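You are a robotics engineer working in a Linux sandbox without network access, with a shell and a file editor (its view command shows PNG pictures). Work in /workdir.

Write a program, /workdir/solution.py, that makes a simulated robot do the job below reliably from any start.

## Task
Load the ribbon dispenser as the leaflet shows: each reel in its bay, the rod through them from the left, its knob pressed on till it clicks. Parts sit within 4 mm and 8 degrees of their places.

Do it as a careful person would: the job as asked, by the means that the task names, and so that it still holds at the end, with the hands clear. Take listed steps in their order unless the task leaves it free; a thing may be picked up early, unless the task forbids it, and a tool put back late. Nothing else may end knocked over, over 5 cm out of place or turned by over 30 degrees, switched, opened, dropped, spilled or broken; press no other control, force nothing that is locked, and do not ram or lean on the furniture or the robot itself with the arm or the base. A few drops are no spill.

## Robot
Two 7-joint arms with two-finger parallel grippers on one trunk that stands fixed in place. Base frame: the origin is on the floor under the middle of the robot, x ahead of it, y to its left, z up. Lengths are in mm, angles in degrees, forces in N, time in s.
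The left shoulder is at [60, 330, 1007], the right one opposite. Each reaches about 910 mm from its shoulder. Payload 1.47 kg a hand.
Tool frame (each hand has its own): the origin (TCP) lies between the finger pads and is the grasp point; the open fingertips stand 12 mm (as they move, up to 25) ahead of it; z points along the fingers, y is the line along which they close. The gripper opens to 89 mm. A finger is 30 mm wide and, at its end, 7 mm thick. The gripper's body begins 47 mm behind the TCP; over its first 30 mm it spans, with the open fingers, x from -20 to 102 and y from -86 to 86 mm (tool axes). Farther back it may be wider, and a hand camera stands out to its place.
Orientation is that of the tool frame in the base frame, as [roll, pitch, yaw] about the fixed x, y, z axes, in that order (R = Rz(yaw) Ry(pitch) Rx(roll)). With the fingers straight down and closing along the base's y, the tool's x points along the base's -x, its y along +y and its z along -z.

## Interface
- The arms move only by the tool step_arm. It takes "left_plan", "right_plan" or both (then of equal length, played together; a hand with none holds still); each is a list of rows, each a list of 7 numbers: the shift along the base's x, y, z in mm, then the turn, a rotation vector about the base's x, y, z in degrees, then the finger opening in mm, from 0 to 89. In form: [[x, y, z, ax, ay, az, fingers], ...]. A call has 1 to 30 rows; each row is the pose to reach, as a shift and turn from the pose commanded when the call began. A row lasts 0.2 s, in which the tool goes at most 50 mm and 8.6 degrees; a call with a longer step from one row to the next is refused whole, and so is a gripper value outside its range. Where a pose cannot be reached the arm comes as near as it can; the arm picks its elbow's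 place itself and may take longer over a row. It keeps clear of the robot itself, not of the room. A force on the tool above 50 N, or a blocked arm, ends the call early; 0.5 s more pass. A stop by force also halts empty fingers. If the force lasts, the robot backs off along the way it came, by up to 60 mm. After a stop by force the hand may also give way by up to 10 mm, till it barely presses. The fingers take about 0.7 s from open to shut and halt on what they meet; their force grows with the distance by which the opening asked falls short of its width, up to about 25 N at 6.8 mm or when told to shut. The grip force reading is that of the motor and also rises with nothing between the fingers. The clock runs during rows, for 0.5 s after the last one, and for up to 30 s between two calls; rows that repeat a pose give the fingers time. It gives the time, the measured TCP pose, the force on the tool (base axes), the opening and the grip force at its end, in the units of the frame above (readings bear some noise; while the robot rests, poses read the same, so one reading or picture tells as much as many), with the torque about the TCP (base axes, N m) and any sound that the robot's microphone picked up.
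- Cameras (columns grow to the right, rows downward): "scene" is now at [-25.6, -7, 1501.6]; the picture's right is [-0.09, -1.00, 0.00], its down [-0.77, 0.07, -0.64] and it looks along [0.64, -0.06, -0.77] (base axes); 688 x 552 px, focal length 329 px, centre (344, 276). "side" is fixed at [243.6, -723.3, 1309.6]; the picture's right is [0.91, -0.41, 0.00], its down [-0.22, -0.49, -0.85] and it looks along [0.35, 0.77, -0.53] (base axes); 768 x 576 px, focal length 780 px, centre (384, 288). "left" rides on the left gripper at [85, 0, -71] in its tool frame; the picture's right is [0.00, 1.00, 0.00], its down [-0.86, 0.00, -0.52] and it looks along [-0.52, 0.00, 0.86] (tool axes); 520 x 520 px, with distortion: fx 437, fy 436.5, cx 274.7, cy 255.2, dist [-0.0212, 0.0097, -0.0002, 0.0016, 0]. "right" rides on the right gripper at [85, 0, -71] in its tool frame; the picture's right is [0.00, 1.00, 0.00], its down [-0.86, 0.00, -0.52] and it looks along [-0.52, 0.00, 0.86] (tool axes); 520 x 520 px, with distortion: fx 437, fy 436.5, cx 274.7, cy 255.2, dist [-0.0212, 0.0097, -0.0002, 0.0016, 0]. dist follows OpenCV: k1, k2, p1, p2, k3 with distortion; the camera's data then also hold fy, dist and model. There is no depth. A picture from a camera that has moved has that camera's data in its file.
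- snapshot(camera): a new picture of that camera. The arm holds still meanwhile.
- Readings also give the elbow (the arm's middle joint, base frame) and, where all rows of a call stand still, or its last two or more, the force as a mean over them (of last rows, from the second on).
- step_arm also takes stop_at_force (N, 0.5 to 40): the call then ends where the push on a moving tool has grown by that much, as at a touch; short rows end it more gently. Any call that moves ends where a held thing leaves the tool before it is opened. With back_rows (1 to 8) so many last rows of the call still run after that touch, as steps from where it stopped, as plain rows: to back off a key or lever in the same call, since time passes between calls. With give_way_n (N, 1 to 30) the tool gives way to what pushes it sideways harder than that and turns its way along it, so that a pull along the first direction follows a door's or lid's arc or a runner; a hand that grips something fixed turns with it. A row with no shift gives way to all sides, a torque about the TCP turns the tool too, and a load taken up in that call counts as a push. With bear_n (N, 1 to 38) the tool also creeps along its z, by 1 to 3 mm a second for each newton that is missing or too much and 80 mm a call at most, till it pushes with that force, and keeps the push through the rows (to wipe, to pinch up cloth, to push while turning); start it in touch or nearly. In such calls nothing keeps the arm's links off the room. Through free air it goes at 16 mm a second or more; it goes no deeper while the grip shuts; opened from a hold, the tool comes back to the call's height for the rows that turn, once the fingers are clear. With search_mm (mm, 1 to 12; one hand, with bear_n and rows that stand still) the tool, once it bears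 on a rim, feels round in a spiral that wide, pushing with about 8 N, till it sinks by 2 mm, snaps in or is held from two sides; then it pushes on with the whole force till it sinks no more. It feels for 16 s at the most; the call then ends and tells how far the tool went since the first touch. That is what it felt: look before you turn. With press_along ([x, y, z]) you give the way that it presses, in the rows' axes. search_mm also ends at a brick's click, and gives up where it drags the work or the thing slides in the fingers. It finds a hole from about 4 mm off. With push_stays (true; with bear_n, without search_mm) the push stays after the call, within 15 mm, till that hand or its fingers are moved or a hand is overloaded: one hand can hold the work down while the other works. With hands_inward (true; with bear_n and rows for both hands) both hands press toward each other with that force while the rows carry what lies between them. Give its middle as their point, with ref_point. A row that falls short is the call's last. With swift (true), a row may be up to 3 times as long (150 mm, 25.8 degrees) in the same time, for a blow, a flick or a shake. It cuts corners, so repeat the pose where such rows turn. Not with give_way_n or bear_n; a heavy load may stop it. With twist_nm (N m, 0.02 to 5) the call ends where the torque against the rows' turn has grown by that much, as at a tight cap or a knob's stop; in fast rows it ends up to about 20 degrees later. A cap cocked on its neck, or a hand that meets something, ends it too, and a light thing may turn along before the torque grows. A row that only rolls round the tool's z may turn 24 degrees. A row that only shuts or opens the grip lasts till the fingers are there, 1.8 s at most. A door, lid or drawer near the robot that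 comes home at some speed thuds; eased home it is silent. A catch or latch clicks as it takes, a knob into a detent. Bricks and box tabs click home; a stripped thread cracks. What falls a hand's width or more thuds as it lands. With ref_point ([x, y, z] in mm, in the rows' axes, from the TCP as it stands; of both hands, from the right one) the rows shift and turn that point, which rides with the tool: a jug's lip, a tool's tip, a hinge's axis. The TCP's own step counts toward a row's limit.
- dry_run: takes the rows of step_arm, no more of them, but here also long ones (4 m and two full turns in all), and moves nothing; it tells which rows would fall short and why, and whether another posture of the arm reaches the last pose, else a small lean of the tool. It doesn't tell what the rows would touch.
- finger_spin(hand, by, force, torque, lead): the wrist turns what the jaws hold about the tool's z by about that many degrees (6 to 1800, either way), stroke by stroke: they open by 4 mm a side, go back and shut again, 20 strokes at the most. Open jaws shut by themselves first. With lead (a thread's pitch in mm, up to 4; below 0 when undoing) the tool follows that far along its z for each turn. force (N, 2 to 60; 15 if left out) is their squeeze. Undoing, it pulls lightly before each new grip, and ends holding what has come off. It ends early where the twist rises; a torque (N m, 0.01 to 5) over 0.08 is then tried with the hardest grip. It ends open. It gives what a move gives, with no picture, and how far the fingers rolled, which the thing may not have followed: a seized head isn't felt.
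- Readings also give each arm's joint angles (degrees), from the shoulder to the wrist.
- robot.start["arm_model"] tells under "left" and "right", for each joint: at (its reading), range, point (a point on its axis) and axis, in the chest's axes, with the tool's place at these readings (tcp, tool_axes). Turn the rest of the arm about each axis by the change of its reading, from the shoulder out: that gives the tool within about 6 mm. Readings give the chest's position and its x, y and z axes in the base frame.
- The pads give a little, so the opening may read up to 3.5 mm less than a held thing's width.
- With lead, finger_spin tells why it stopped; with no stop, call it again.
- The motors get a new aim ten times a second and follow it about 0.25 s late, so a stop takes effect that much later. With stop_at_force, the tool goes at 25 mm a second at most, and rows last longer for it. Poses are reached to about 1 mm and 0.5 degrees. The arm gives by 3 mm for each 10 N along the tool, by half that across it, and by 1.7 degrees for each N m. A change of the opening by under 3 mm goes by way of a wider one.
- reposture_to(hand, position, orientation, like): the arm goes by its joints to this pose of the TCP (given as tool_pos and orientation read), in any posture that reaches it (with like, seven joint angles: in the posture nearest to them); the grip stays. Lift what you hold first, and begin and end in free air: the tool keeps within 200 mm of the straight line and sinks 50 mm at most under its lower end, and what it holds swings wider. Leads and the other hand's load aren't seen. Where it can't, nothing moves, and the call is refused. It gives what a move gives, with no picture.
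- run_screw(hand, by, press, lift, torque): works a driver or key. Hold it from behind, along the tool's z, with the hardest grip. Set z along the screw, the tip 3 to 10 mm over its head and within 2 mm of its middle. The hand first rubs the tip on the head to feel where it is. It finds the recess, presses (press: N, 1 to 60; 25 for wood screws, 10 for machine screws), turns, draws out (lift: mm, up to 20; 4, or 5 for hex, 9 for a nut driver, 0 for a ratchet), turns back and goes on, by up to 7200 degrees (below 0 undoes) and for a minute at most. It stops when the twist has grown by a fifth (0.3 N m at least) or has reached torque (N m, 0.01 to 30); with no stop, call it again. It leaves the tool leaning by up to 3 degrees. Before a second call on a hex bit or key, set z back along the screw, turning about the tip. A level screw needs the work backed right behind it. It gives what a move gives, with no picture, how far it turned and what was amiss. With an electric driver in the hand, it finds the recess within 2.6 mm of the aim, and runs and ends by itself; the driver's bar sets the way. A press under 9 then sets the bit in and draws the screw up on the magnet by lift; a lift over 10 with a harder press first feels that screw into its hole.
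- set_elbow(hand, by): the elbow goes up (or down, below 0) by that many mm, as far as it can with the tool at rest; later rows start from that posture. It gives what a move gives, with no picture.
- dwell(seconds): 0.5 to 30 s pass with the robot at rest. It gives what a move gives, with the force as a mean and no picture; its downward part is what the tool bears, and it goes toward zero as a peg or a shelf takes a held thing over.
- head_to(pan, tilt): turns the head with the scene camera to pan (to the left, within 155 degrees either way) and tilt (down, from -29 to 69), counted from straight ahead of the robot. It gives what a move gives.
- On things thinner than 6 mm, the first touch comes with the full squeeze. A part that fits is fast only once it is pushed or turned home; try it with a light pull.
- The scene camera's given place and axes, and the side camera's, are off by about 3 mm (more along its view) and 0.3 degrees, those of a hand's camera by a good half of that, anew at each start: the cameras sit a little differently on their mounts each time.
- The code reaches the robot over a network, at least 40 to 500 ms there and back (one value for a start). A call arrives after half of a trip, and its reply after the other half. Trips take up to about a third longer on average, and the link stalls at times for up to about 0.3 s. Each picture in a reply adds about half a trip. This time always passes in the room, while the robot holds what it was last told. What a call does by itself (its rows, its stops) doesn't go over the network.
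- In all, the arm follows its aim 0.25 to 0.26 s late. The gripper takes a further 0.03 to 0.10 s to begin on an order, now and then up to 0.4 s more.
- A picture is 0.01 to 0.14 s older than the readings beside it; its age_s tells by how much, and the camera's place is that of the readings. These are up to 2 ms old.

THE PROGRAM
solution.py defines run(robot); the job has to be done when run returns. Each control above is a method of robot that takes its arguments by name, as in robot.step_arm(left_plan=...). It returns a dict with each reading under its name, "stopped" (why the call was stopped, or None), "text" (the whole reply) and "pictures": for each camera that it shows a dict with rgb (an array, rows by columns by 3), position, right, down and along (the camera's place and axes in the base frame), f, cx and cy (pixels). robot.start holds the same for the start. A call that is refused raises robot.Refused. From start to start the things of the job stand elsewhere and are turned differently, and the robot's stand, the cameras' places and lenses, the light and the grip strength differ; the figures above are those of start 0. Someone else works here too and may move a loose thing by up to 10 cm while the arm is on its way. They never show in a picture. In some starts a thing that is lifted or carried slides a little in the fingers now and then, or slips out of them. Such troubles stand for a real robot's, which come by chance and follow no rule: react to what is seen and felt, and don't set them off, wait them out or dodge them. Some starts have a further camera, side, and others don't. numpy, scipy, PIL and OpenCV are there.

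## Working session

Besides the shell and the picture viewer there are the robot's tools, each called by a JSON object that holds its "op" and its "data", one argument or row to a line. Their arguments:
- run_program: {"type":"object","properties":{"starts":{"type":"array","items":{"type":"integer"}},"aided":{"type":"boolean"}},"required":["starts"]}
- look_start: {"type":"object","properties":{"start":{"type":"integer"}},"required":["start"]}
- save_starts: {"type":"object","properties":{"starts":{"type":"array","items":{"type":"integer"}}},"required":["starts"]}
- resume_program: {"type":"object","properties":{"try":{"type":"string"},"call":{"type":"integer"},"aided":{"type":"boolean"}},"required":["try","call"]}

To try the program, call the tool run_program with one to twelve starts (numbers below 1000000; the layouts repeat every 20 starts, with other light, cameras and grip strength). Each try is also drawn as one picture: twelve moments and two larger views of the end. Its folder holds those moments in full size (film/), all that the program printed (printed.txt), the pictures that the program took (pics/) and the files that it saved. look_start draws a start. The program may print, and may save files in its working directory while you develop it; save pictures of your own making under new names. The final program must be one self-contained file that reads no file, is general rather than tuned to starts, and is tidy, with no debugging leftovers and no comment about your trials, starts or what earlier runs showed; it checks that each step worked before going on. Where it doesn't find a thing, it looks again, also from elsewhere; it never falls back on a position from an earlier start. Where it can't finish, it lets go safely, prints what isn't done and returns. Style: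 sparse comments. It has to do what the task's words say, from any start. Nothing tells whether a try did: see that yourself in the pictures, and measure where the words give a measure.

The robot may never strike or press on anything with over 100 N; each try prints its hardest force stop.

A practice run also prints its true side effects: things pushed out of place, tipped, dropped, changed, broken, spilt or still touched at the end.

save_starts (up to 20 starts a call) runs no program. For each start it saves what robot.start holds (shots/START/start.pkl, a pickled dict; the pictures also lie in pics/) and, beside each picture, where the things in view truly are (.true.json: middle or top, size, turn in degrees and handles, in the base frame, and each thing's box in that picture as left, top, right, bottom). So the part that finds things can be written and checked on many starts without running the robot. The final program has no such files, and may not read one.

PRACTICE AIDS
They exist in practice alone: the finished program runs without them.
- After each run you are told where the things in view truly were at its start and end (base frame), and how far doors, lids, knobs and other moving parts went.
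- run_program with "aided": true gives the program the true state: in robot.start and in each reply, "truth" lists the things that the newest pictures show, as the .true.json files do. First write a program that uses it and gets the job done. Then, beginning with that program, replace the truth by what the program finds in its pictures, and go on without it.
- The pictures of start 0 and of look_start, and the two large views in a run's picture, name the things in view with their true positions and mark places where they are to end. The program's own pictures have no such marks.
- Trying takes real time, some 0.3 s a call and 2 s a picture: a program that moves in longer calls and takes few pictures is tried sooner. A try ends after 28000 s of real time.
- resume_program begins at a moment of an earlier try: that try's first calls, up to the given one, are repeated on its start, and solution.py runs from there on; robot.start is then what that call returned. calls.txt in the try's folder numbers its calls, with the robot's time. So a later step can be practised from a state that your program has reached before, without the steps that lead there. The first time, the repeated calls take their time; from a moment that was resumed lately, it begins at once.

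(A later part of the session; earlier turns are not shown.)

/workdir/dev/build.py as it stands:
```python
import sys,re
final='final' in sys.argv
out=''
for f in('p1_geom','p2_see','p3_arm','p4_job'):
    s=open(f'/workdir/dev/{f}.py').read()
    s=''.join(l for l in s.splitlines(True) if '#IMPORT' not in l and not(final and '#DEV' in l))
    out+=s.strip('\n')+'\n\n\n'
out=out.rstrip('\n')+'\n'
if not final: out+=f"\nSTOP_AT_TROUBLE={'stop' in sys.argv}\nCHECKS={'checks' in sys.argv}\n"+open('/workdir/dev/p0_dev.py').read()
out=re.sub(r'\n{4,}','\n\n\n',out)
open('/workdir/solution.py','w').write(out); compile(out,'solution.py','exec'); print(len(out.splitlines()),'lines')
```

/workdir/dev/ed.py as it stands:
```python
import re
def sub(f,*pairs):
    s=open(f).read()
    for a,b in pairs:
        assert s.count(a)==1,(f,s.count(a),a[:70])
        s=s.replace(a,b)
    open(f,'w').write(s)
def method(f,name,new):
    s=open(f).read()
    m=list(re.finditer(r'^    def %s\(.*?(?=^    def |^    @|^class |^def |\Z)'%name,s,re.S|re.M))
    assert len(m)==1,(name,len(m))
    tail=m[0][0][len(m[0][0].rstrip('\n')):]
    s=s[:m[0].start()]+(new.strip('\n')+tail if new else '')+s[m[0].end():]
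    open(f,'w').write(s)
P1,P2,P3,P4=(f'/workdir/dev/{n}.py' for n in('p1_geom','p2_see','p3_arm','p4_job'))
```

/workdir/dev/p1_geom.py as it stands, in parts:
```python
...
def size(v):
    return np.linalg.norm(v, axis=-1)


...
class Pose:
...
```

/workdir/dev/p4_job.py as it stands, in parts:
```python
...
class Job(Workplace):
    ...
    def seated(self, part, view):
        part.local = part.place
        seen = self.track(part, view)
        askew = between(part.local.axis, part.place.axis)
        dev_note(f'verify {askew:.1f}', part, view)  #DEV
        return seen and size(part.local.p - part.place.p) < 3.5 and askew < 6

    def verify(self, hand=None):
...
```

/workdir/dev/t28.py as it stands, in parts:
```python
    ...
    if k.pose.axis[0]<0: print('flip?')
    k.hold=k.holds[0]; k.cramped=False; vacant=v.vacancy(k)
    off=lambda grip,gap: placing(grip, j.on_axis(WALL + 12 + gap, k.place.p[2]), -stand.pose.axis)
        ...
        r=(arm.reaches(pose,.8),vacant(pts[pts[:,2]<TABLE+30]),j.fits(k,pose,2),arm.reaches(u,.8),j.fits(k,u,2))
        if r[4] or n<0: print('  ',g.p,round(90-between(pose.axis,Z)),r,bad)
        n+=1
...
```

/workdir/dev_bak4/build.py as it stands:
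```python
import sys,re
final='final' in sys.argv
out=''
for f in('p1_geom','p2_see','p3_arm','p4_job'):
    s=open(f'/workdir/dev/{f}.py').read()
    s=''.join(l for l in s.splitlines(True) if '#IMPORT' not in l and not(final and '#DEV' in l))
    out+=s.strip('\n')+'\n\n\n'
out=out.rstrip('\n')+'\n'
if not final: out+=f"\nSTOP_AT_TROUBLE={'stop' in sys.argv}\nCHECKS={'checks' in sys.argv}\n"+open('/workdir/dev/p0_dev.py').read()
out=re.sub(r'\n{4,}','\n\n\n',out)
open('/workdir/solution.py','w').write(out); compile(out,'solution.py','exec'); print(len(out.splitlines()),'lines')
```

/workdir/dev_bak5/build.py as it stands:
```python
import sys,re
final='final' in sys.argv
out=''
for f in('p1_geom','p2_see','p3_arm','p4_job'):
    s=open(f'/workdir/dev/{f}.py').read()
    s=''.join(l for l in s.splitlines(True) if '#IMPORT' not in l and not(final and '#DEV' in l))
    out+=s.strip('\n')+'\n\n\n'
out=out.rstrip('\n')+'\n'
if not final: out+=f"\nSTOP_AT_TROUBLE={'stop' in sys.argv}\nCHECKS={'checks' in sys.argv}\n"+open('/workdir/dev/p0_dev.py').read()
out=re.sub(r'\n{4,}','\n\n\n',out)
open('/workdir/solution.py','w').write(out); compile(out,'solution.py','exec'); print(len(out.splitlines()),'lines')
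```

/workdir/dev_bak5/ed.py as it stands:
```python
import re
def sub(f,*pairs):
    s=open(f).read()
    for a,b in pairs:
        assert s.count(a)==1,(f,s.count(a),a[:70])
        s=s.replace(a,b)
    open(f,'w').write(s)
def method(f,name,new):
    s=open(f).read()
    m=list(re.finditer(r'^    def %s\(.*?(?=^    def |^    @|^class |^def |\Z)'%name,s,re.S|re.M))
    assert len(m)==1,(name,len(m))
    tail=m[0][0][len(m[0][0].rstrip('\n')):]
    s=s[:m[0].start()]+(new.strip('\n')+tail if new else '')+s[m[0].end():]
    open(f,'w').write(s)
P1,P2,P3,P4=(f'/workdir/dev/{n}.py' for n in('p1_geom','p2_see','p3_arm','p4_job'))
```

```bash
cd /workdir/dev; sed -i 's/if r\[4\] or n<0:/if g.p[0]>5 and abs(90-between(pose.axis,Z))<15:/' t28.py; python t28.py | cut -c1-150 | head -120
```

```text
[ 559.1 -151.4  750.7] 20.67 [606.5 -20.6 740. ] -90.11 [('red reel', array([-35.2,  -0.1,  49.3])), ('pink reel', array([-3.7, -0.1, 48.9])), ('purpl
   [ 6.  0. 19.] 0 (np.True_, True, True, np.True_, False) ['stand']
   [ 7.5  0.  17. ] 0 (np.True_, True, True, np.True_, False) ['rod']
   [ 6.  0. 19.] -10 (np.True_, True, True, np.True_, False) ['stand', 'rod']
   [ 6.  0. 21.] 10 (np.True_, True, True, np.True_, False) ['stand', 'rod']
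   [ 9.  0. 18.] -10 (np.True_, True, True, np.True_, False) ['stand', 'rod']
   [10.5  0.  17. ] 0 (np.True_, False, True, np.True_, False) ['rod']
   [ 9.  0. 20.] 0 (np.True_, True, True, np.True_, False) ['rod']
   [ 9.  0. 21.] 10 (np.True_, True, True, np.True_, False) ['rod']
   [12.  0. 19.] 0 (np.True_, False, True, np.True_, False) ['rod']
   [12.  0. 18.] -10 (np.True_, False, True, np.True_, False) ['rod']
   [ 7.5  0.  21. ] -10 (np.True_, True, True, np.True_, False) ['stand', 'rod']
   [10.5  0.  20. ] -10 (np.True_, True, True, np.True_, False) ['rod']
   [15.  0. 17.] 0 (np.True_, False, True, np.True_, False) ['rod']
   [12.  0. 22.] 10 (np.True_, False, True, np.True_, False) ['rod']
   [15.  0. 17.] -10 (np.True_, False, True, np.True_, False) ['rod']
   [ 6.  0. 23.] 0 (np.True_, True, True, np.True_, False) ['stand', 'rod']
   [10.5  0.  22. ] 0 (np.True_, False, True, np.True_, False) ['rod']
   [15.  0. 20.] 0 (np.True_, False, True, np.True_, False) ['rod']
   [15.  0. 22.] 10 (np.True_, False, True, np.True_, False) ['rod']
   [ 6.  0. 23.] -10 (np.True_, True, True, np.True_, False) ['stand', 'rod']
   [13.5  0.  20. ] -10 (np.True_, True, True, np.True_, False) ['rod']
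   [ 7.5  0.  24. ] 10 (np.True_, False, True, np.True_, True) []
   [18.  0. 17.] 0 (np.True_, False, True, np.True_, False) ['rod']
   [10.5  0.  24. ] 10 (np.True_, False, True, np.True_, True) []
   [13.5  0.  22. ] 0 (np.True_, False, True, np.True_, False) ['rod']
   [18.  0. 17.] -10 (np.True_, False, True, np.True_, False) ['rod']
   [16.5  0.  19. ] -10 (np.True_, False, True, np.True_, False) ['rod']
   [18.  0. 20.] 0 (np.True_, False, True, np.True_, False) ['rod']
   [ 9.  0. 23.] -10 (np.True_, True, True, np.True_, False) ['stand', 'rod']
   [12.  0. 22.] -10 (np.True_, True, True, np.True_, False) ['rod']
183
[ 565.9 -327.5  750.6] 20.24 [606.5 -20.6 740. ] -90.11 [('red reel', array([-35.2,  -0.1,  49.3])), ('pink reel', array([-3.7, -0.1, 48.9])), ('purpl
   [ 7.5  0.  17. ] 0 (np.True_, True, True, np.True_, False) ['rod']
   [ 6.  0. 19.] -10 (np.True_, True, True, np.True_, False) ['stand', 'rod']
   [ 6.  0. 21.] 10 (np.True_, True, True, np.True_, False) ['stand', 'rod']
   [ 7.5  0.  20. ] 0 (np.True_, True, True, np.True_, False) ['rod']
   [ 9.  0. 18.] -10 (np.True_, True, True, np.True_, False) ['stand', 'rod']
   [10.5  0.  17. ] 0 (np.True_, True, True, np.True_, False) ['rod']
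   [10.5  0.  20. ] 0 (np.True_, True, True, np.True_, False) ['rod']
   [12.  0. 18.] -10 (np.True_, True, True, np.True_, False) ['rod']
   [13.5  0.  17. ] 0 (np.True_, True, True, np.True_, False) ['rod']
   [ 6.  0. 22.] 0 (np.True_, True, True, np.True_, False) ['stand', 'rod']
   [ 9.  0. 22.] 10 (np.True_, True, True, np.True_, False) ['rod']
   [ 7.5  0.  21. ] -10 (np.True_, True, True, np.True_, False) ['stand', 'rod']
   [15.  0. 19.] 0 (np.True_, True, True, np.True_, True) []
   [12.  0. 22.] 10 (np.True_, True, True, np.True_, False) ['rod']
   [15.  0. 17.] -10 (np.True_, True, True, np.True_, False) ['rod']
   [10.5  0.  21. ] -10 (np.True_, True, True, np.True_, False) ['rod']
   [13.5  0.  21. ] 0 (np.True_, True, True, np.True_, False) ['rod']
   [13.5  0.  20. ] -10 (np.True_, True, True, np.True_, False) ['rod']
   [ 7.5  0.  24. ] 10 (np.True_, True, True, np.True_, True) []
   [ 9.  0. 23.] 0 (np.True_, True, True, np.True_, False) ['rod']
   [18.  0. 17.] 0 (np.True_, True, True, np.True_, False) ['rod']
   [10.5  0.  24. ] 10 (np.True_, True, True, np.True_, True) []
   [15.  0. 23.] 10 (np.True_, True, True, np.True_, False) ['rod']
   [18.  0. 17.] -10 (np.True_, True, True, np.True_, False) ['rod']
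   [16.5  0.  19. ] -10 (np.True_, True, True, np.True_, False) ['rod']
   [18.  0. 20.] 0 (np.True_, True, True, np.True_, False) ['rod']
   [12.  0. 23.] 0 (np.True_, True, True, np.True_, False) ['rod']
   [ 9.  0. 23.] -10 (np.True_, True, True, np.True_, False) ['stand', 'rod']
170
[ 566.9 -410.7  750.3] 19.92 [606.5 -20.6 740. ] -90.11 [('red reel', array([-35.2,  -0.1,  49.3])), ('pink reel', array([-3.7, -0.1, 48.9])), ('purpl
   [ 6.  0. 18.] 0 (np.True_, True, True, np.True_, False) ['stand']
   [ 9.  0. 18.] 0 (np.True_, True, True, np.True_, True) []
   [ 6.  0. 21.] 10 (np.True_, True, True, np.True_, False) ['stand', 'rod']
   [ 7.5  0.  19. ] -10 (np.True_, True, True, np.True_, False) ['stand', 'rod']
   [ 6.  0. 21.] 0 (np.True_, True, True, np.True_, False) ['stand', 'rod']
   [10.5  0.  18. ] -10 (np.True_, True, True, np.True_, False) ['rod']
   [12.  0. 18.] 0 (np.True_, True, True, np.True_, False) ['rod']
   [ 6.  0. 21.] -10 (np.True_, True, True, np.True_, False) ['stand', 'rod']
   [ 9.  0. 21.] 0 (np.True_, True, True, np.True_, False) ['rod']
   [ 9.  0. 22.] 10 (np.True_, True, True, np.True_, False) ['rod']
   [13.5  0.  18. ] -10 (np.True_, True, True, np.True_, False) ['rod']
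   [15.  0. 18.] 0 (np.True_, True, True, np.True_, False) ['rod']
   [12.  0. 22.] 10 (np.True_, True, True, np.True_, False) ['rod']
   [12.  0. 21.] 0 (np.True_, True, True, np.True_, False) ['rod']
   [10.5  0.  21. ] -10 (np.True_, True, True, np.True_, False) ['rod']
   [16.5  0.  17. ] -10 (np.True_, True, True, np.True_, False) ['rod']
   [ 7.5  0.  24. ] 10 (np.True_, True, True, np.True_, True) []
   [18.  0. 18.] 0 (np.True_, True, True, np.True_, False) ['rod']
   [15.  0. 21.] 0 (np.True_, True, True, np.True_, False) ['rod']
   [ 7.5  0.  23. ] -10 (np.True_, True, True, np.True_, False) ['stand', 'rod']
   [10.5  0.  24. ] 10 (np.True_, True, True, np.True_, True) []
   [15.  0. 23.] 10 (np.True_, True, True, np.True_, False) ['rod']
   [15.  0. 20.] -10 (np.True_, True, True, np.True_, False) ['rod']
   [18.  0. 21.] 0 (np.True_, True, True, np.True_, False) ['rod']
152
```

```bash
cd /workdir/dev; python - <<'E'
from ed import *
sub(P4,
("""        return seen and size(part.local.p - part.place.p) < 3.5 and askew < 6
""","""        home = seen and size(part.local.p - part.place.p) < 3.5 and askew < 6
        if home:
            # Its seat fixes a part's axis better than one picture does.
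            part.local = Pose(part.local.p, part.place.R)
        return home
"""))
E
sed -i 's/^    k.hold=k.holds\[0\]; /    j.rod.local=Pose(j.rod.local.p,j.rod.place.R); k.hold=k.holds[0]; /; s/if g.p\[0\]>5 and abs(90-between(pose.axis,Z))<15:/if all(r):/' t28.py; python t28.py | cut -c1-80 | awk '/^\[/{n=0} n++<5'; cd ..; python dev/build.py
```

```text
[ 559.1 -151.4  750.7] 20.67 [606.5 -20.6 740. ] -90.11 [('red reel', array([-35
   [ 7.5  0.  17. ] 0 (np.True_, True, True, np.True_, True) []
   [ 9.  0. 20.] 0 (np.True_, True, True, np.True_, True) []
   [ 9.  0. 21.] 10 (np.True_, True, True, np.True_, True) []
   [10.5  0.  20. ] -10 (np.True_, True, True, np.True_, True) []
[ 565.9 -327.5  750.6] 20.24 [606.5 -20.6 740. ] -90.11 [('red reel', array([-35
   [ 7.5  0.  17. ] 0 (np.True_, True, True, np.True_, True) []
   [ 7.5  0.  20. ] 0 (np.True_, True, True, np.True_, True) []
   [10.5  0.  17. ] 0 (np.True_, True, True, np.True_, True) []
   [10.5  0.  20. ] 0 (np.True_, True, True, np.True_, True) []
[ 566.9 -410.7  750.3] 19.92 [606.5 -20.6 740. ] -90.11 [('red reel', array([-35
   [ 9.  0. 18.] 0 (np.True_, True, True, np.True_, True) []
   [10.5  0.  18. ] -10 (np.True_, True, True, np.True_, True) []
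   [12.  0. 18.] 0 (np.True_, True, True, np.True_, True) []
   [ 9.  0. 21.] 0 (np.True_, True, True, np.True_, True) []
1641 lines
```

{"op": "run_program", "data": {
  "starts": [4006,4013,4001,4002,4003,4004,4005,4007,4008,4009,4010,4011]
}}

```text
start 4006: the program ran to its end; ended at 705 s after 330 calls; force stops 0; side effects: none; picture: runs/032_start4006/film.png
truly, at the start (base frame, mm): ribbon dispenser stand middle [639.0, -53.0, 774.0], turned 54.0 degrees; satin ribbon reel middle [636.0, -211.0, 777.0], turned -169.0 degrees; satin ribbon reel middle [569.0, -224.0, 777.0], turned -169.0 degrees; satin ribbon reel middle [692.0, -199.0, 777.0], turned -169.0 degrees; dispenser rod middle [601.0, 211.0, 766.0], turned -73.0 degrees; rod knob middle [641.0, 153.0, 764.0], turned 72.0 degrees; spool cradle middle [625.0, -213.0, 752.0], turned 11.0 degrees; rod rest middle [627.0, 200.0, 753.0], turned -106.0 degrees; leaflet middle [844.0, -95.0, 873.0], turned -90.0 degrees; letter peg middle [470.0, 430.0, 767.0], turned -90.0 degrees; letter peg middle [525.0, 430.0, 767.0], turned -90.0 degrees; letter rack middle [525.0, 430.0, 750.0], turned -90.0 degrees; letter peg middle [580.0, 430.0, 767.0], turned -90.0 degrees
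truly, at the end (base frame, mm): ribbon dispenser stand middle [605.0, -20.0, 774.0], turned -90.0 degrees; satin ribbon reel middle [605.0, 14.0, 789.0], turned 0.0 degrees; satin ribbon reel middle [605.0, -16.0, 789.0], turned 0.0 degrees; satin ribbon reel middle [605.0, -51.0, 789.0], turned 0.0 degrees; dispenser rod middle [605.0, -17.0, 791.0], turned 0.0 degrees; rod knob middle [606.0, -88.0, 791.0], turned -180.0 degrees; letter peg middle [470.0, 430.0, 767.0], turned -90.0 degrees; letter peg middle [525.0, 430.0, 767.0], turned -90.0 degrees; letter rack middle [525.0, 430.0, 750.0], turned -90.0 degrees; letter peg middle [580.0, 430.0, 767.0], turned -90.0 degrees; peg holder middle [525.0, 615.0, 758.0], turned -90.0 degrees; stamp handle middle [625.0, 615.0, 790.0], turned -90.0 degrees; handle rest middle [625.0, 615.0, 749.0], turned -90.0 degrees; spool cradle middle [625.0, -214.0, 752.0], turned 11.0 degrees
The dispenser is loaded.

start 4013: the program ran to its end; ended at 773 s after 350 calls; force stops 0; side effects: none; picture: runs/032_start4013/film.png
truly, at the start (base frame, mm): ribbon dispenser stand middle [621.0, -88.0, 774.0], turned -155.0 degrees; satin ribbon reel middle [645.0, -273.0, 777.0], turned -173.0 degrees; satin ribbon reel middle [577.0, -282.0, 777.0], turned -173.0 degrees; satin ribbon reel middle [702.0, -266.0, 777.0], turned -173.0 degrees; dispenser rod middle [603.0, 193.0, 766.0], turned -66.0 degrees; rod knob middle [650.0, 140.0, 764.0], turned 79.0 degrees; rod rest middle [630.0, 185.0, 753.0], turned -98.0 degrees; spool cradle middle [634.0, -274.0, 752.0], turned 7.0 degrees; letter peg middle [470.0, 480.0, 767.0], turned -90.0 degrees; letter peg middle [525.0, 480.0, 767.0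], turned -90.0 degrees
truly, at the end (base frame, mm): ribbon dispenser stand middle [607.0, -20.0, 774.0], turned -91.0 degrees; satin ribbon reel middle [607.0, 14.0, 789.0], turned 179.0 degrees; satin ribbon reel middle [607.0, -16.0, 789.0], turned -1.0 degrees; satin ribbon reel middle [607.0, -51.0, 789.0], turned -1.0 degrees; dispenser rod middle [607.0, -17.0, 791.0], turned -1.0 degrees; rod knob middle [606.0, -88.0, 791.0], turned 179.0 degrees; letter peg middle [470.0, 480.0, 767.0], turned -90.0 degrees; letter peg middle [525.0, 480.0, 767.0], turned -90.0 degrees; letter rack middle [525.0, 480.0, 750.0], turned -90.0 degrees; letter peg middle [580.0, 480.0, 767.0], turned -90.0 degrees; peg holder middle [525.0, 665.0, 758.0], turned -90.0 degrees; spool cradle middle [634.0, -274.0, 752.0], turned 7.0 degrees; stamp handle middle [625.0, 665.0, 790.0], turned -90.0 degrees
While setting the stand: the views of the stand disagree.
While loading the red reel: the red reel slipped out of the fingers.
The dispenser is loaded.

start 4001: the program ran to its end; ended at 642 s after 319 calls; force stops 0; side effects: none; picture: runs/032_start4001/film.png
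truly, at the start (base frame, mm): ribbon dispenser stand middle [538.0, 12.0, 774.0], turned 77.0 degrees; satin ribbon reel middle [536.0, -290.0, 777.0], turned -169.0 degrees; satin ribbon reel middle [468.0, -303.0, 777.0], turned -169.0 degrees; satin ribbon reel middle [592.0, -279.0, 777.0], turned -169.0 degrees; dispenser rod middle [476.0, 249.0, 766.0], turned -60.0 degrees; rod knob middle [528.0, 202.0, 764.0], turned 85.0 degrees; rod rest middle [504.0, 244.0, 753.0], turned -93.0 degrees; spool cradle middle [524.0, -292.0, 752.0], turned 11.0 degrees
truly, at the end (base frame, mm): ribbon dispenser stand middle [522.0, -84.0, 774.0], turned -90.0 degrees; satin ribbon reel middle [521.0, -51.0, 789.0], turned -180.0 degrees; satin ribbon reel middle [522.0, -81.0, 789.0], turned -180.0 degrees; satin ribbon reel middle [522.0, -116.0, 789.0], turned -180.0 degrees; dispenser rod middle [522.0, -81.0, 791.0], turned -180.0 degrees; rod knob middle [522.0, -153.0, 791.0], turned 179.0 degrees; letter peg middle [370.0, 480.0, 767.0], turned -90.0 degrees; letter peg middle [425.0, 480.0, 767.0], turned -90.0 degrees; letter rack middle [425.0, 480.0, 750.0], turned -90.0 degrees; letter peg middle [480.0, 480.0, 767.0], turned -90.0 degrees; spool cradle middle [524.0, -292.0, 752.0], turned 11.0 degrees; peg holder middle [425.0, 665.0, 758.0], turned -90.0 degrees; rod rest middle [503.0, 244.0, 753.0], turned -93.0 degrees; stamp handle middle [525.0, 665.0, 790.0], turned -90.0 degrees; handle rest middle [525.0, 665.0, 749.0], turned -90.0 degrees
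While setting the stand: the stand slipped out of the fingers.
While setting the stand: the stand is not where it was.
The dispenser is loaded.

start 4002: the program ran to its end; ended at 610 s after 319 calls; force stops 0; side effects: none; picture: runs/032_start4002/film.png
truly, at the start (base frame, mm): ribbon dispenser stand middle [617.0, 5.0, 774.0], turned -74.0 degrees; satin ribbon reel middle [596.0, -266.0, 777.0], turned 157.0 degrees; satin ribbon reel middle [533.0, -239.0, 777.0], turned 157.0 degrees; satin ribbon reel middle [648.0, -289.0, 777.0], turned 157.0 degrees; dispenser rod middle [555.0, 210.0, 766.0], turned -67.0 degrees; rod knob middle [600.0, 156.0, 764.0], turned 78.0 degrees; rod rest middle [582.0, 201.0, 753.0], turned -100.0 degrees; spool cradle middle [585.0, -262.0, 752.0], turned -23.0 degrees; letter peg middle [420.0, 480.0, 767.0], turned -90.0 degrees; letter peg middle [475.0, 480.0, 767.0], turned -90.0 degrees
truly, at the end (base frame, mm): ribbon dispenser stand middle [616.0, 9.0, 774.0], turned -74.0 degrees; satin ribbon reel middle [607.0, 42.0, 789.0], turned 16.0 degrees; satin ribbon reel middle [616.0, 12.0, 789.0], turned 16.0 degrees; satin ribbon reel middle [625.0, -21.0, 789.0], turned 16.0 degrees; dispenser rod middle [615.0, 14.0, 791.0], turned 16.0 degrees; rod knob middle [635.0, -55.0, 791.0], turned -164.0 degrees; letter peg middle [420.0, 480.0, 767.0], turned -90.0 degrees; letter peg middle [475.0, 480.0, 767.0], turned -90.0 degrees; letter rack middle [475.0, 480.0, 750.0], turned -90.0 degrees; letter peg middle [530.0, 480.0, 767.0], turned -90.0 degrees; peg holder middle [475.0, 665.0, 758.0], turned -90.0 degrees; spool cradle middle [585.0, -261.0, 752.0], turned -23.0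 degrees; stamp handle middle [575.0, 665.0, 790.0], turned -90.0 degrees; handle rest middle [575.0, 665.0, 749.0], turned -90.0 degrees; rod rest middle [582.0, 201.0, 753.0], turned -99.0 degrees
The dispenser is loaded.

start 4003: the program ran to its end; ended at 693 s after 312 calls; force stops 0; side effects: none; picture: runs/032_start4003/film.png
truly, at the start (base frame, mm): ribbon dispenser stand middle [702.0, 37.0, 774.0], turned 73.0 degrees; satin ribbon reel middle [679.0, -148.0, 777.0], turned -180.0 degrees; satin ribbon reel middle [610.0, -148.0, 777.0], turned -180.0 degrees; satin ribbon reel middle [736.0, -148.0, 777.0], turned -180.0 degrees; dispenser rod middle [667.0, 273.0, 766.0], turned -35.0 degrees; rod knob middle [734.0, 252.0, 764.0], turned 110.0 degrees; letter peg middle [520.0, 530.0, 767.0], turned -90.0 degrees; rod rest middle [694.0, 280.0, 753.0], turned -68.0 degrees; letter peg middle [575.0, 530.0, 767.0], turned -90.0 degrees; letter rack middle [575.0, 530.0, 750.0], turned -90.0 degrees; letter peg middle [630.0, 530.0, 767.0], turned -90.0 degrees
truly, at the end (base frame, mm): ribbon dispenser stand middle [627.0, 1.0, 774.0], turned -90.0 degrees; satin ribbon reel middle [627.0, 35.0, 789.0], turned 0.0 degrees; satin ribbon reel middle [627.0, 5.0, 789.0], turned 0.0 degrees; satin ribbon reel middle [627.0, -30.0, 789.0], turned 0.0 degrees; dispenser rod middle [627.0, 4.0, 791.0], turned 0.0 degrees; rod knob middle [627.0, -67.0, 791.0], turned 0.0 degrees; letter peg middle [520.0, 530.0, 767.0], turned -90.0 degrees; letter peg middle [575.0, 530.0, 767.0], turned -90.0 degrees; letter rack middle [575.0, 530.0, 750.0], turned -90.0 degrees; letter peg middle [630.0, 530.0, 767.0], turned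 -90.0 degrees
The dispenser is loaded.

start 4004: the program ran to its end; ended at 618 s after 306 calls; force stops 0; side effects: none; picture: runs/032_start4004/film.png
truly, at the start (base frame, mm): ribbon dispenser stand middle [637.0, -80.0, 774.0], turned -31.0 degrees; satin ribbon reel middle [632.0, -266.0, 777.0], turned 176.0 degrees; satin ribbon reel middle [563.0, -261.0, 777.0], turned 176.0 degrees; satin ribbon reel middle [689.0, -269.0, 777.0], turned 176.0 degrees; dispenser rod middle [622.0, 261.0, 766.0], turned -67.0 degrees; rod knob middle [668.0, 208.0, 764.0], turned 77.0 degrees; spool cradle middle [620.0, -265.0, 752.0], turned -4.0 degrees; rod rest middle [649.0, 253.0, 753.0], turned -100.0 degrees; letter peg middle [470.0, 480.0, 767.0], turned -90.0 degrees; letter peg middle [525.0, 480.0, 767.0], turned -90.0 degrees; leaflet middle [845.0, -50.0, 873.0], turned -90.0 degrees; letter rack middle [525.0, 480.0, 750.0], turned -90.0 degrees; letter peg middle [580.0, 480.0, 767.0], turned -90.0 degrees
truly, at the end (base frame, mm): ribbon dispenser stand middle [618.0, -1.0, 774.0], turned -90.0 degrees; satin ribbon reel middle [618.0, 33.0, 789.0], turned -178.0 degrees; satin ribbon reel middle [618.0, 2.0, 789.0], turned -4.0 degrees; satin ribbon reel middle [618.0, -32.0, 789.0], turned -179.0 degrees; dispenser rod middle [618.0, 2.0, 791.0], turned 0.0 degrees; rod knob middle [618.0, -69.0, 791.0], turned -180.0 degrees; letter peg middle [470.0, 480.0, 767.0], turned -90.0 degrees; letter peg middle [525.0, 480.0, 767.0], turned -90.0 degrees; letter rack middle [525.0, 480.0, 750.0], turned -90.0 degrees; letter peg middle [580.0, 480.0, 767.0], turned -90.0 degrees; peg holder middle [525.0, 665.0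, 758.0], turned -90.0 degrees; spool cradle middle [620.0, -265.0, 752.0], turned -4.0 degrees; stamp handle middle [625.0, 665.0, 790.0], turned -90.0 degrees; rod rest middle [649.0, 253.0, 753.0], turned -100.0 degrees
The dispenser is loaded.

start 4005: the program ran to its end; ended at 777 s after 378 calls; force stops 0; side effects: none; picture: runs/032_start4005/film.png
truly, at the start (base frame, mm): ribbon dispenser stand middle [627.0, -166.0, 774.0], turned -122.0 degrees; satin ribbon reel middle [652.0, -305.0, 777.0], turned 180.0 degrees; satin ribbon reel middle [583.0, -305.0, 777.0], turned 180.0 degrees; satin ribbon reel middle [709.0, -305.0, 777.0], turned 180.0 degrees; dispenser rod middle [593.0, 95.0, 766.0], turned -46.0 degrees; rod knob middle [655.0, 62.0, 764.0], turned 99.0 degrees; rod rest middle [621.0, 97.0, 753.0], turned -79.0 degrees; spool cradle middle [640.0, -305.0, 752.0], turned 0.0 degrees; leaflet middle [844.0, -95.0, 873.0], turned -90.0 degrees
truly, at the end (base frame, mm): ribbon dispenser stand middle [582.0, -86.0, 774.0], turned -90.0 degrees; satin ribbon reel middle [581.0, -52.0, 789.0], turned -180.0 degrees; satin ribbon reel middle [581.0, -82.0, 789.0], turned -180.0 degrees; satin ribbon reel middle [582.0, -117.0, 789.0], turned -180.0 degrees; dispenser rod middle [581.0, -83.0, 791.0], turned 0.0 degrees; rod knob middle [582.0, -154.0, 791.0], turned -180.0 degrees; letter peg middle [470.0, 430.0, 767.0], turned -90.0 degrees; letter peg middle [525.0, 430.0, 767.0], turned -90.0 degrees; letter rack middle [525.0, 430.0, 750.0], turned -90.0 degrees; letter peg middle [580.0, 430.0, 767.0], turned -90.0 degrees; peg holder middle [525.0, 615.0, 758.0], turned -90.0 degrees; stamp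 handle middle [625.0, 615.0, 790.0], turned -90.0 degrees; spool cradle middle [640.0, -305.0, 752.0], turned 0.0 degrees; handle rest middle [625.0, 615.0, 749.0], turned -90.0 degrees
While threading the rod: the rod slipped out of the fingers.
While threading the rod: the rod slipped out of the fingers.
The dispenser is loaded.

start 4007: the program ran to its end; ended at 654 s after 303 calls; force stops 0; side effects: none; picture: runs/032_start4007/film.png
truly, at the start (base frame, mm): ribbon dispenser stand middle [550.0, -21.0, 774.0], turned -172.0 degrees; satin ribbon reel middle [550.0, -319.0, 777.0], turned -179.0 degrees; satin ribbon reel middle [481.0, -321.0, 777.0], turned -179.0 degrees; satin ribbon reel middle [607.0, -318.0, 777.0], turned -179.0 degrees; dispenser rod middle [488.0, 196.0, 766.0], turned -73.0 degrees; rod knob middle [528.0, 138.0, 764.0], turned 71.0 degrees; spool cradle middle [538.0, -320.0, 752.0], turned 1.0 degrees; rod rest middle [514.0, 184.0, 753.0], turned -106.0 degrees; leaflet middle [744.0, -95.0, 873.0], turned -90.0 degrees; letter peg middle [425.0, 430.0, 767.0], turned -90.0 degrees; letter peg middle [480.0, 430.0, 767.0], turned -90.0 degrees; letter peg middle [370.0, 430.0, 767.0], turned -90.0 degrees; letter rack middle [425.0, 430.0, 750.0], turned -90.0 degrees
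truly, at the end (base frame, mm): ribbon dispenser stand middle [531.0, -56.0, 774.0], turned -90.0 degrees; satin ribbon reel middle [531.0, -22.0, 789.0], turned 180.0 degrees; satin ribbon reel middle [531.0, -53.0, 789.0], turned 180.0 degrees; satin ribbon reel middle [531.0, -87.0, 789.0], turned 180.0 degrees; dispenser rod middle [531.0, -53.0, 791.0], turned 180.0 degrees; rod knob middle [530.0, -124.0, 791.0], turned 1.0 degrees; letter peg middle [370.0, 430.0, 767.0], turned -90.0 degrees; letter peg middle [425.0, 430.0, 767.0], turned -90.0 degrees; letter rack middle [425.0, 430.0, 750.0], turned -90.0 degrees; letter peg middle [480.0, 430.0, 767.0], turned -90.0 degrees; peg holder middle [425.0, 615.0, 758.0], turned -90.0 degrees; stamp handle middle [525.0, 615.0, 790.0], turned -90.0 degrees; spool cradle middle [538.0, -320.0, 752.0], turned 1.0 degrees; handle rest middle [525.0, 615.0, 749.0], turned -90.0 degrees; rod rest middle [514.0, 184.0, 753.0], turned -106.0 degrees
While setting the stand: the stand is not where it was.
The dispenser is loaded.

start 4008: the program ran to its end; ended at 1229 s after 398 calls; force stops 0; side effects: dispenser rod on the floor; picture: runs/032_start4008/film.png
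truly, at the start (base frame, mm): ribbon dispenser stand middle [612.0, -64.0, 774.0], turned 166.0 degrees; satin ribbon reel middle [697.0, -242.0, 777.0], turned 174.0 degrees; satin ribbon reel middle [628.0, -235.0, 777.0], turned 174.0 degrees; satin ribbon reel middle [754.0, -248.0, 777.0], turned 174.0 degrees; dispenser rod middle [602.0, 211.0, 766.0], turned -70.0 degrees; rod knob middle [645.0, 156.0, 764.0], turned 75.0 degrees; rod rest middle [628.0, 202.0, 753.0], turned -102.0 degrees; spool cradle middle [685.0, -241.0, 752.0], turned -6.0 degrees; letter peg middle [470.0, 480.0, 767.0], turned -90.0 degrees; leaflet middle [819.0, 31.0, 873.0], turned -90.0 degrees; letter peg middle [525.0, 480.0, 767.0], turned -90.0 degrees; letter rack middle [525.0, 480.0, 750.0], turned -90.0 degrees; letter peg middle [580.0, 480.0, 767.0], turned -90.0 degrees
truly, at the end (base frame, mm): ribbon dispenser stand middle [609.0, -14.0, 774.0], turned -90.0 degrees; satin ribbon reel middle [610.0, 20.0, 788.0], turned 0.0 degrees; satin ribbon reel middle [609.0, -11.0, 788.0], turned 180.0 degrees; satin ribbon reel middle [609.0, -45.0, 789.0], turned 0.0 degrees; dispenser rod middle [397.0, 304.0, 8.0], turned 16.0 degrees; rod knob middle [645.0, 156.0, 764.0], turned -14.0 degrees; letter peg middle [470.0, 480.0, 767.0], turned -90.0 degrees; letter peg middle [525.0, 480.0, 767.0], turned -90.0 degrees; letter rack middle [525.0, 480.0, 750.0], turned -90.0 degrees; letter peg middle [580.0, 480.0, 767.0], turned -90.0 degrees; peg holder middle [525.0, 665.0, 758.0], turned -90.0 degrees; stamp handle middle [625.0, 665.0, 790.0], turned -90.0 degrees
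While loading the pink reel: the pink reel slipped out of the fingers.
While threading the rod: the rod slipped out of the fingers.
While threading the rod: the rod was not found.
While threading the rod: the rod was not found.
While threading the rod: the rod was not found.
Stopped, since the rod was not found. Not done: threading the rod, pressing the knob on.

start 4009: the program ran to its end; ended at 741 s after 340 calls; force stops 0; side effects: none; picture: runs/032_start4009/film.png
truly, at the start (base frame, mm): ribbon dispenser stand middle [596.0, -70.0, 774.0], turned -5.0 degrees; satin ribbon reel middle [600.0, -243.0, 777.0], turned -176.0 degrees; satin ribbon reel middle [531.0, -248.0, 777.0], turned -176.0 degrees; satin ribbon reel middle [657.0, -239.0, 777.0], turned -176.0 degrees; dispenser rod middle [577.0, 221.0, 766.0], turned -55.0 degrees; rod knob middle [633.0, 178.0, 764.0], turned 89.0 degrees; rod rest middle [606.0, 218.0, 753.0], turned -88.0 degrees; spool cradle middle [588.0, -244.0, 752.0], turned 4.0 degrees; letter peg middle [420.0, 480.0, 767.0], turned -90.0 degrees; letter peg middle [475.0, 480.0, 767.0], turned -90.0 degrees; letter peg middle [530.0, 480.0, 767.0], turned -90.0 degrees; letter rack middle [475.0, 480.0, 750.0], turned -90.0 degrees; leaflet middle [794.0, -45.0, 873.0], turned -90.0 degrees
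truly, at the end (base frame, mm): ribbon dispenser stand middle [584.0, -55.0, 774.0], turned -90.0 degrees; satin ribbon reel middle [585.0, -20.0, 789.0], turned 0.0 degrees; satin ribbon reel middle [584.0, -51.0, 789.0], turned 0.0 degrees; satin ribbon reel middle [584.0, -85.0, 789.0], turned 0.0 degrees; dispenser rod middle [585.0, -51.0, 791.0], turned 0.0 degrees; rod knob middle [585.0, -122.0, 791.0], turned 180.0 degrees; letter peg middle [420.0, 480.0, 767.0], turned -90.0 degrees; letter peg middle [475.0, 480.0, 767.0], turned -90.0 degrees; letter rack middle [475.0, 480.0, 750.0], turned -90.0 degrees; letter peg middle [530.0, 480.0, 767.0], turned -90.0 degrees; peg holder middle [475.0, 665.0, 758.0], turned -90.0 degrees; stamp handle middle [575.0, 665.0, 790.0], turned -90.0 degrees; spool cradle middle [588.0, -243.0, 752.0], turned 4.0 degrees; handle rest middle [575.0, 665.0, 749.0], turned -90.0 degrees; rod rest middle [605.0, 218.0, 753.0], turned -88.0 degrees
The dispenser is loaded.

start 4010: the program ran to its end; ended at 642 s after 322 calls; force stops 0; side effects: none; picture: runs/032_start4010/film.png
truly, at the start (base frame, mm): ribbon dispenser stand middle [695.0, -80.0, 774.0], turned 13.0 degrees; satin ribbon reel middle [699.0, -277.0, 777.0], turned -172.0 degrees; satin ribbon reel middle [631.0, -287.0, 777.0], turned -172.0 degrees; satin ribbon reel middle [756.0, -270.0, 777.0], turned -172.0 degrees; dispenser rod middle [663.0, 158.0, 766.0], turned -47.0 degrees; rod knob middle [724.0, 124.0, 764.0], turned 98.0 degrees; spool cradle middle [687.0, -279.0, 752.0], turned 8.0 degrees; leaflet middle [894.0, -45.0, 873.0], turned -90.0 degrees
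truly, at the end (base frame, mm): ribbon dispenser stand middle [634.0, -28.0, 774.0], turned -91.0 degrees; satin ribbon reel middle [634.0, 6.0, 789.0], turned -1.0 degrees; satin ribbon reel middle [634.0, -24.0, 789.0], turned -1.0 degrees; satin ribbon reel middle [633.0, -59.0, 789.0], turned -1.0 degrees; dispenser rod middle [634.0, -25.0, 791.0], turned -1.0 degrees; rod knob middle [633.0, -96.0, 791.0], turned -1.0 degrees; letter peg middle [520.0, 480.0, 767.0], turned -90.0 degrees; letter peg middle [575.0, 480.0, 767.0], turned -90.0 degrees; letter rack middle [575.0, 480.0, 750.0], turned -90.0 degrees; letter peg middle [630.0, 480.0, 767.0], turned -90.0 degrees; peg holder middle [575.0, 665.0, 758.0], turned -90.0 degrees
The dispenser is loaded.

start 4011: the program ran to its end; ended at 940 s after 416 calls; force stops 0; side effects: none; picture: runs/032_start4011/film.png
truly, at the start (base frame, mm): ribbon dispenser stand middle [575.0, -163.0, 774.0], turned -32.0 degrees; satin ribbon reel middle [585.0, -344.0, 777.0], turned 175.0 degrees; satin ribbon reel middle [516.0, -338.0, 777.0], turned 175.0 degrees; satin ribbon reel middle [642.0, -349.0, 777.0], turned 175.0 degrees; dispenser rod middle [558.0, 178.0, 766.0], turned -56.0 degrees; rod knob middle [613.0, 134.0, 764.0], turned 89.0 degrees; rod rest middle [586.0, 175.0, 753.0], turned -89.0 degrees; spool cradle middle [573.0, -343.0, 752.0], turned -5.0 degrees; leaflet middle [794.0, -95.0, 873.0], turned -90.0 degrees; letter peg middle [475.0, 430.0, 767.0], turned -90.0 degrees; letter peg middle [420.0, 430.0, 767.0], turned -90.0 degrees; letter peg middle [530.0, 430.0, 767.0], turned -90.0 degrees; letter rack middle [475.0, 430.0, 750.0], turned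 -90.0 degrees
truly, at the end (base frame, mm): ribbon dispenser stand middle [575.0, -66.0, 774.0], turned -89.0 degrees; satin ribbon reel middle [575.0, -32.0, 789.0], turned -174.0 degrees; satin ribbon reel middle [575.0, -63.0, 789.0], turned -2.0 degrees; satin ribbon reel middle [576.0, -97.0, 789.0], turned -149.0 degrees; dispenser rod middle [575.0, -63.0, 791.0], turned -179.0 degrees; rod knob middle [576.0, -134.0, 791.0], turned 1.0 degrees; letter peg middle [420.0, 430.0, 767.0], turned -90.0 degrees; letter peg middle [475.0, 430.0, 767.0], turned -90.0 degrees; letter rack middle [475.0, 430.0, 750.0], turned -90.0 degrees; letter peg middle [530.0, 430.0, 767.0], turned -90.0 degrees; peg holder middle [475.0, 615.0, 758.0], turned -90.0 degrees; spool cradle middle [573.0, -342.0, 752.0], turned -5.0 degrees; stamp handle middle [575.0, 615.0, 790.0], turned -90.0 degrees; handle rest middle [575.0, 615.0, 749.0], turned -90.0 degrees; rod rest middle [586.0, 175.0, 753.0], turned -88.0 degrees
While threading the rod: the rod slipped out of the fingers.
While threading the rod: the rod slipped out of the fingers.
The dispenser is loaded.
```

```bash
cd /workdir; for d in runs/032_*; do echo "$d $(grep '^pick' $d/log.txt | awk '{print $2}' | uniq -c | awk '{printf "%s:%s ",$2,$1}')"; done; for s in 4005 4008 4011; do echo == $s; grep -n -B7 "TROUBLE the rod slipped" runs/032_start$s/log.txt | grep -v snapshot | cut -c1-260; done
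```

```text
runs/032_start4001 red:1 pink:1 purple:1 rod:1 knob:1 
runs/032_start4002 red:1 pink:1 purple:1 rod:1 knob:2 
runs/032_start4003 red:1 pink:1 purple:1 rod:1 knob:2 
runs/032_start4004 red:1 pink:1 purple:1 rod:1 knob:2 
runs/032_start4005 red:1 pink:1 purple:1 rod:3 knob:1 
runs/032_start4006 red:1 pink:1 purple:1 rod:1 knob:2 
runs/032_start4007 red:1 pink:1 purple:1 rod:1 knob:1 
runs/032_start4008 red:1 pink:2 purple:1 rod:1 
runs/032_start4009 red:1 pink:1 purple:1 rod:1 knob:2 
runs/032_start4010 red:1 pink:1 purple:1 rod:1 knob:2 
runs/032_start4011 red:1 pink:1 purple:1 rod:4 knob:2 
runs/032_start4013 red:2 pink:1 purple:1 rod:1 knob:2 
== 4005
238-  214 426.7 left n2 [-0.5  0.   0.3 -0.3 -0.  -0.2  0. ]  -> [581.4, 120.4, 807.8] F [-0.5, -0.5, 0.3] gap 21.5 J [ 13 106 -62]  
239-  215 427.7 left n2 [ 0.4  0.   0.4  0.1 -0.   0.1  0. ]  -> [581.5, 120.7, 808.6] F [-0.6, 0.9, -1.4] gap 21.5 J [ 13 106 -62]  
240-  216 428.7 left n2 [ 0.4 -0.2 -0.2  0.1 -0.   0.1  0. ]  -> [581.5, 120.8, 808.4] F [-0.2, -0.3, -0.9] gap 21.5 J [ 13 106 -62]  
241-  217 429.7 left n2 [ 0.4 -0.2 -0.   0.1  0.  -0.2  0. ]  -> [582.9, 119.5, 808.6] F [0.5, 0.8, -0.2] gap 21.5 J [ 13 105 -62]  
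242-  218 430.7 left n2 [-0.6  0.7 -0.2 -0.3  0.1  0.1  0. ]  -> [581.8, 120.4, 808.5] F [-0.5, -0.6, 0.6] gap 7.5 J [ 13 105 -62]  
243-  219 431.7 left n6 [ -0.  -13.9  -0.    0.    0.    0.    0. ] 9 -> [582.0, 118.9, 808.5] F [0.3, -0.1, -0.2] gap 0.1 J [ 13 105 -62] stopped in row 3 (left hand): the held thing left the tool; the commanded pose is now the measured one {'stopped in row 3
244-  221 434.4 left n3 [ 0.  0.  0.  0.  0.  0. 41.]  -> [581.9, 119.0, 808.5] F [-0.1, -0.09, 0.13] gap 41.1 J [ 13 105 -62]  
245:TROUBLE the rod slipped out of the fingers
--
275-  243 510.9 left n2 [ 0.7 -0.8 -0.1 -0.1  0.1 -0.1 30. ]  -> [566.8, 4.2, 771.2] F [-0.1, -0.2, 4.2] gap 29.5 J [  7  95 -44]  
276-  244 512.8 left n3 [-0.6  0.4  2.4  0.1 -0.3  0.1 30. ]  -> [566.7, 5.1, 773.2] F [-0.15, 0.0, 0.12] gap 29.5 J [  7  95 -44]  
277-  245 514.5 left n3 [0. 0. 0. 0. 0. 0. 0.]  -> [566.3, 5.0, 773.0] F [0.24, 0.41, 0.05] gap 7.7 J [  7  95 -44]  
278-  246 515.7 left n3 [ 0.  0. 10.  0. -0. -0.  0.]  -> [566.4, 4.8, 783.2] F [-0.31, 0.0, -0.18] gap 7.7 J [  7  95 -44]  
279-weight [-0.09  0.2  -0.53]
280-  248 519.2 left n4 [ 0.2 -0.1 40.3  0.  -0.1  0.   0. ]  -> [566.3, 4.3, 823.6] F [-0.37, -0.01, 0.15] gap 0.0 J [  8  94 -44]  
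281-  249 520.6 left n3 [ 0.  0.  0.  0.  0.  0. 27.]  -> [566.3, 4.3, 823.5] F [-0.04, 0.09, -0.13] gap 26.6 J [  8  94 -44]  
282:TROUBLE the rod slipped out of the fingers
== 4008
245-  216 521.1 left n8 [  0.   -0.6 -31.7   0.    0.    0.   44. ] 4 -> [617.1, 280.2, 784.4] F [-0.7, -0.3, 0.1] gap 44.0 J [  7 107 -94]  
246-  217 522.3 left n2 [-0.3  0.4 -1.   0.2  0.   0.1 44. ]  -> [617.3, 280.7, 783.7] F [0.2, -0.3, 0.8] gap 44.0 J [  7 107 -93]  
247-  218 524.1 left n3 [0. 0. 0. 0. 0. 0. 0.]  -> [617.3, 280.6, 783.7] F [-0.01, 0.09, 0.08] gap 22.0 J [  7 107 -93]  
248-  219 525.6 left n3 [ 0.  0. 10.  0.  0.  0.  0.]  -> [617.0, 281.7, 793.6] F [-0.15, 0.02, -0.24] gap 22.0 J [  7 107 -93]  
249-weight [ 0.02  0.01 -0.69]
250-  221 529.6 left n4 [-0.3 -0.5 25.8 -0.1  0.  -0.1  0. ]  -> [615.9, 281.7, 820.0] F [0.06, -0.21, 0.08] gap 0.0 J [  7 106 -94]  
251-  222 531.5 left n3 [ 0.  0.  0.  0.  0.  0. 42.]  -> [615.9, 281.7, 819.8] F [-0.01, -0.04, 0.0] gap 41.6 J [  7 106 -94]  {'heard': 'thud, thud'}
252:TROUBLE the rod slipped out of the fingers
== 4011
209-  184 395.1 left n9 [ -0.3   1.7 -32.5   0.    0.    0.   44. ] 4 -> [555.7, 250.5, 783.3] F [0.3, -0.4, 0.2] gap 43.6 J [  8 121 -76]  
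210-  185 396.6 left n3 [0. 0. 0. 0. 0. 0. 0.]  -> [555.5, 250.5, 783.1] F [0.2, 0.3, 0.1] gap 21.9 J [  8 121 -76]  
211-  186 397.9 left n3 [ 0.  0. 10.  0. -0.  0.  0.]  -> [555.5, 250.1, 792.8] F [-0.04, 0.02, -0.48] gap 21.9 J [  8 121 -76]  
212-weight [-0.09  0.07 -0.6 ]
213-  188 401.6 left n4 [ 0.5  0.2 26.7  0.   0.1 -0.1  0. ]  -> [556.9, 250.5, 819.6] F [-0.32, -0.28, -0.33] gap 21.9 J [  9 120 -76]  
214-  189 404.0 left n7 [ 16.7 -97.5  11.   -0.1   0.   -1.    0. ]  -> [574.0, 153.5, 831.0] F [-0.23, -0.26, -0.04] gap 0.0 J [ 12 110 -66] stopped in row 7 (left hand): the held thing left the tool; the commanded pose is now the measured one {'stopped in ro
215-  191 407.0 left n3 [ 0.  0.  0.  0.  0.  0. 41.]  -> [574.0, 153.6, 831.0] F [0.13, 0.21, -0.05] gap 41.1 J [ 12 110 -66]  
216:TROUBLE the rod slipped out of the fingers
--
274-  240 550.3 left n3 [  0.1  -0.7 -14.7   0.    0.    0.4  44. ]  -> [704.3, 188.3, 801.5] F [0.36, 0.28, -0.05] gap 43.5 J [-19  74  94]  
275-  241 552.8 left n9 [  0.    0.4 -32.1   0.    0.    0.   44. ] 4 -> [703.9, 188.8, 769.6] F [-0.3, 0.2, -0.4] gap 43.5 J [-18  74  93]  
276-  242 554.5 left n3 [0. 0. 0. 0. 0. 0. 0.]  -> [703.8, 188.9, 769.8] F [-0.06, -0.17, -0.03] gap 21.7 J [-18  74  93]  
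277-  243 555.8 left n3 [ 0.  0. 10.  0. -0.  0.  0.]  -> [704.4, 188.7, 779.4] F [-0.29, 0.2, -0.2] gap 21.7 J [-19  74  94]  
278-weight [-0.25 -0.07 -0.41]
279-  245 559.5 left n4 [-0.   0.1 39.5  0.  -0.  -0.   0. ]  -> [705.1, 189.3, 819.2] F [-0.07, 0.01, 0.0] gap 0.0 J [-19  73  94]  
280-  246 561.4 left n3 [ 0.  0.  0.  0.  0.  0. 41.]  -> [705.0, 189.3, 819.0] F [0.12, -0.07, -0.09] gap 41.2 J [-19  73  94]  
281:TROUBLE the rod slipped out of the fingers
```

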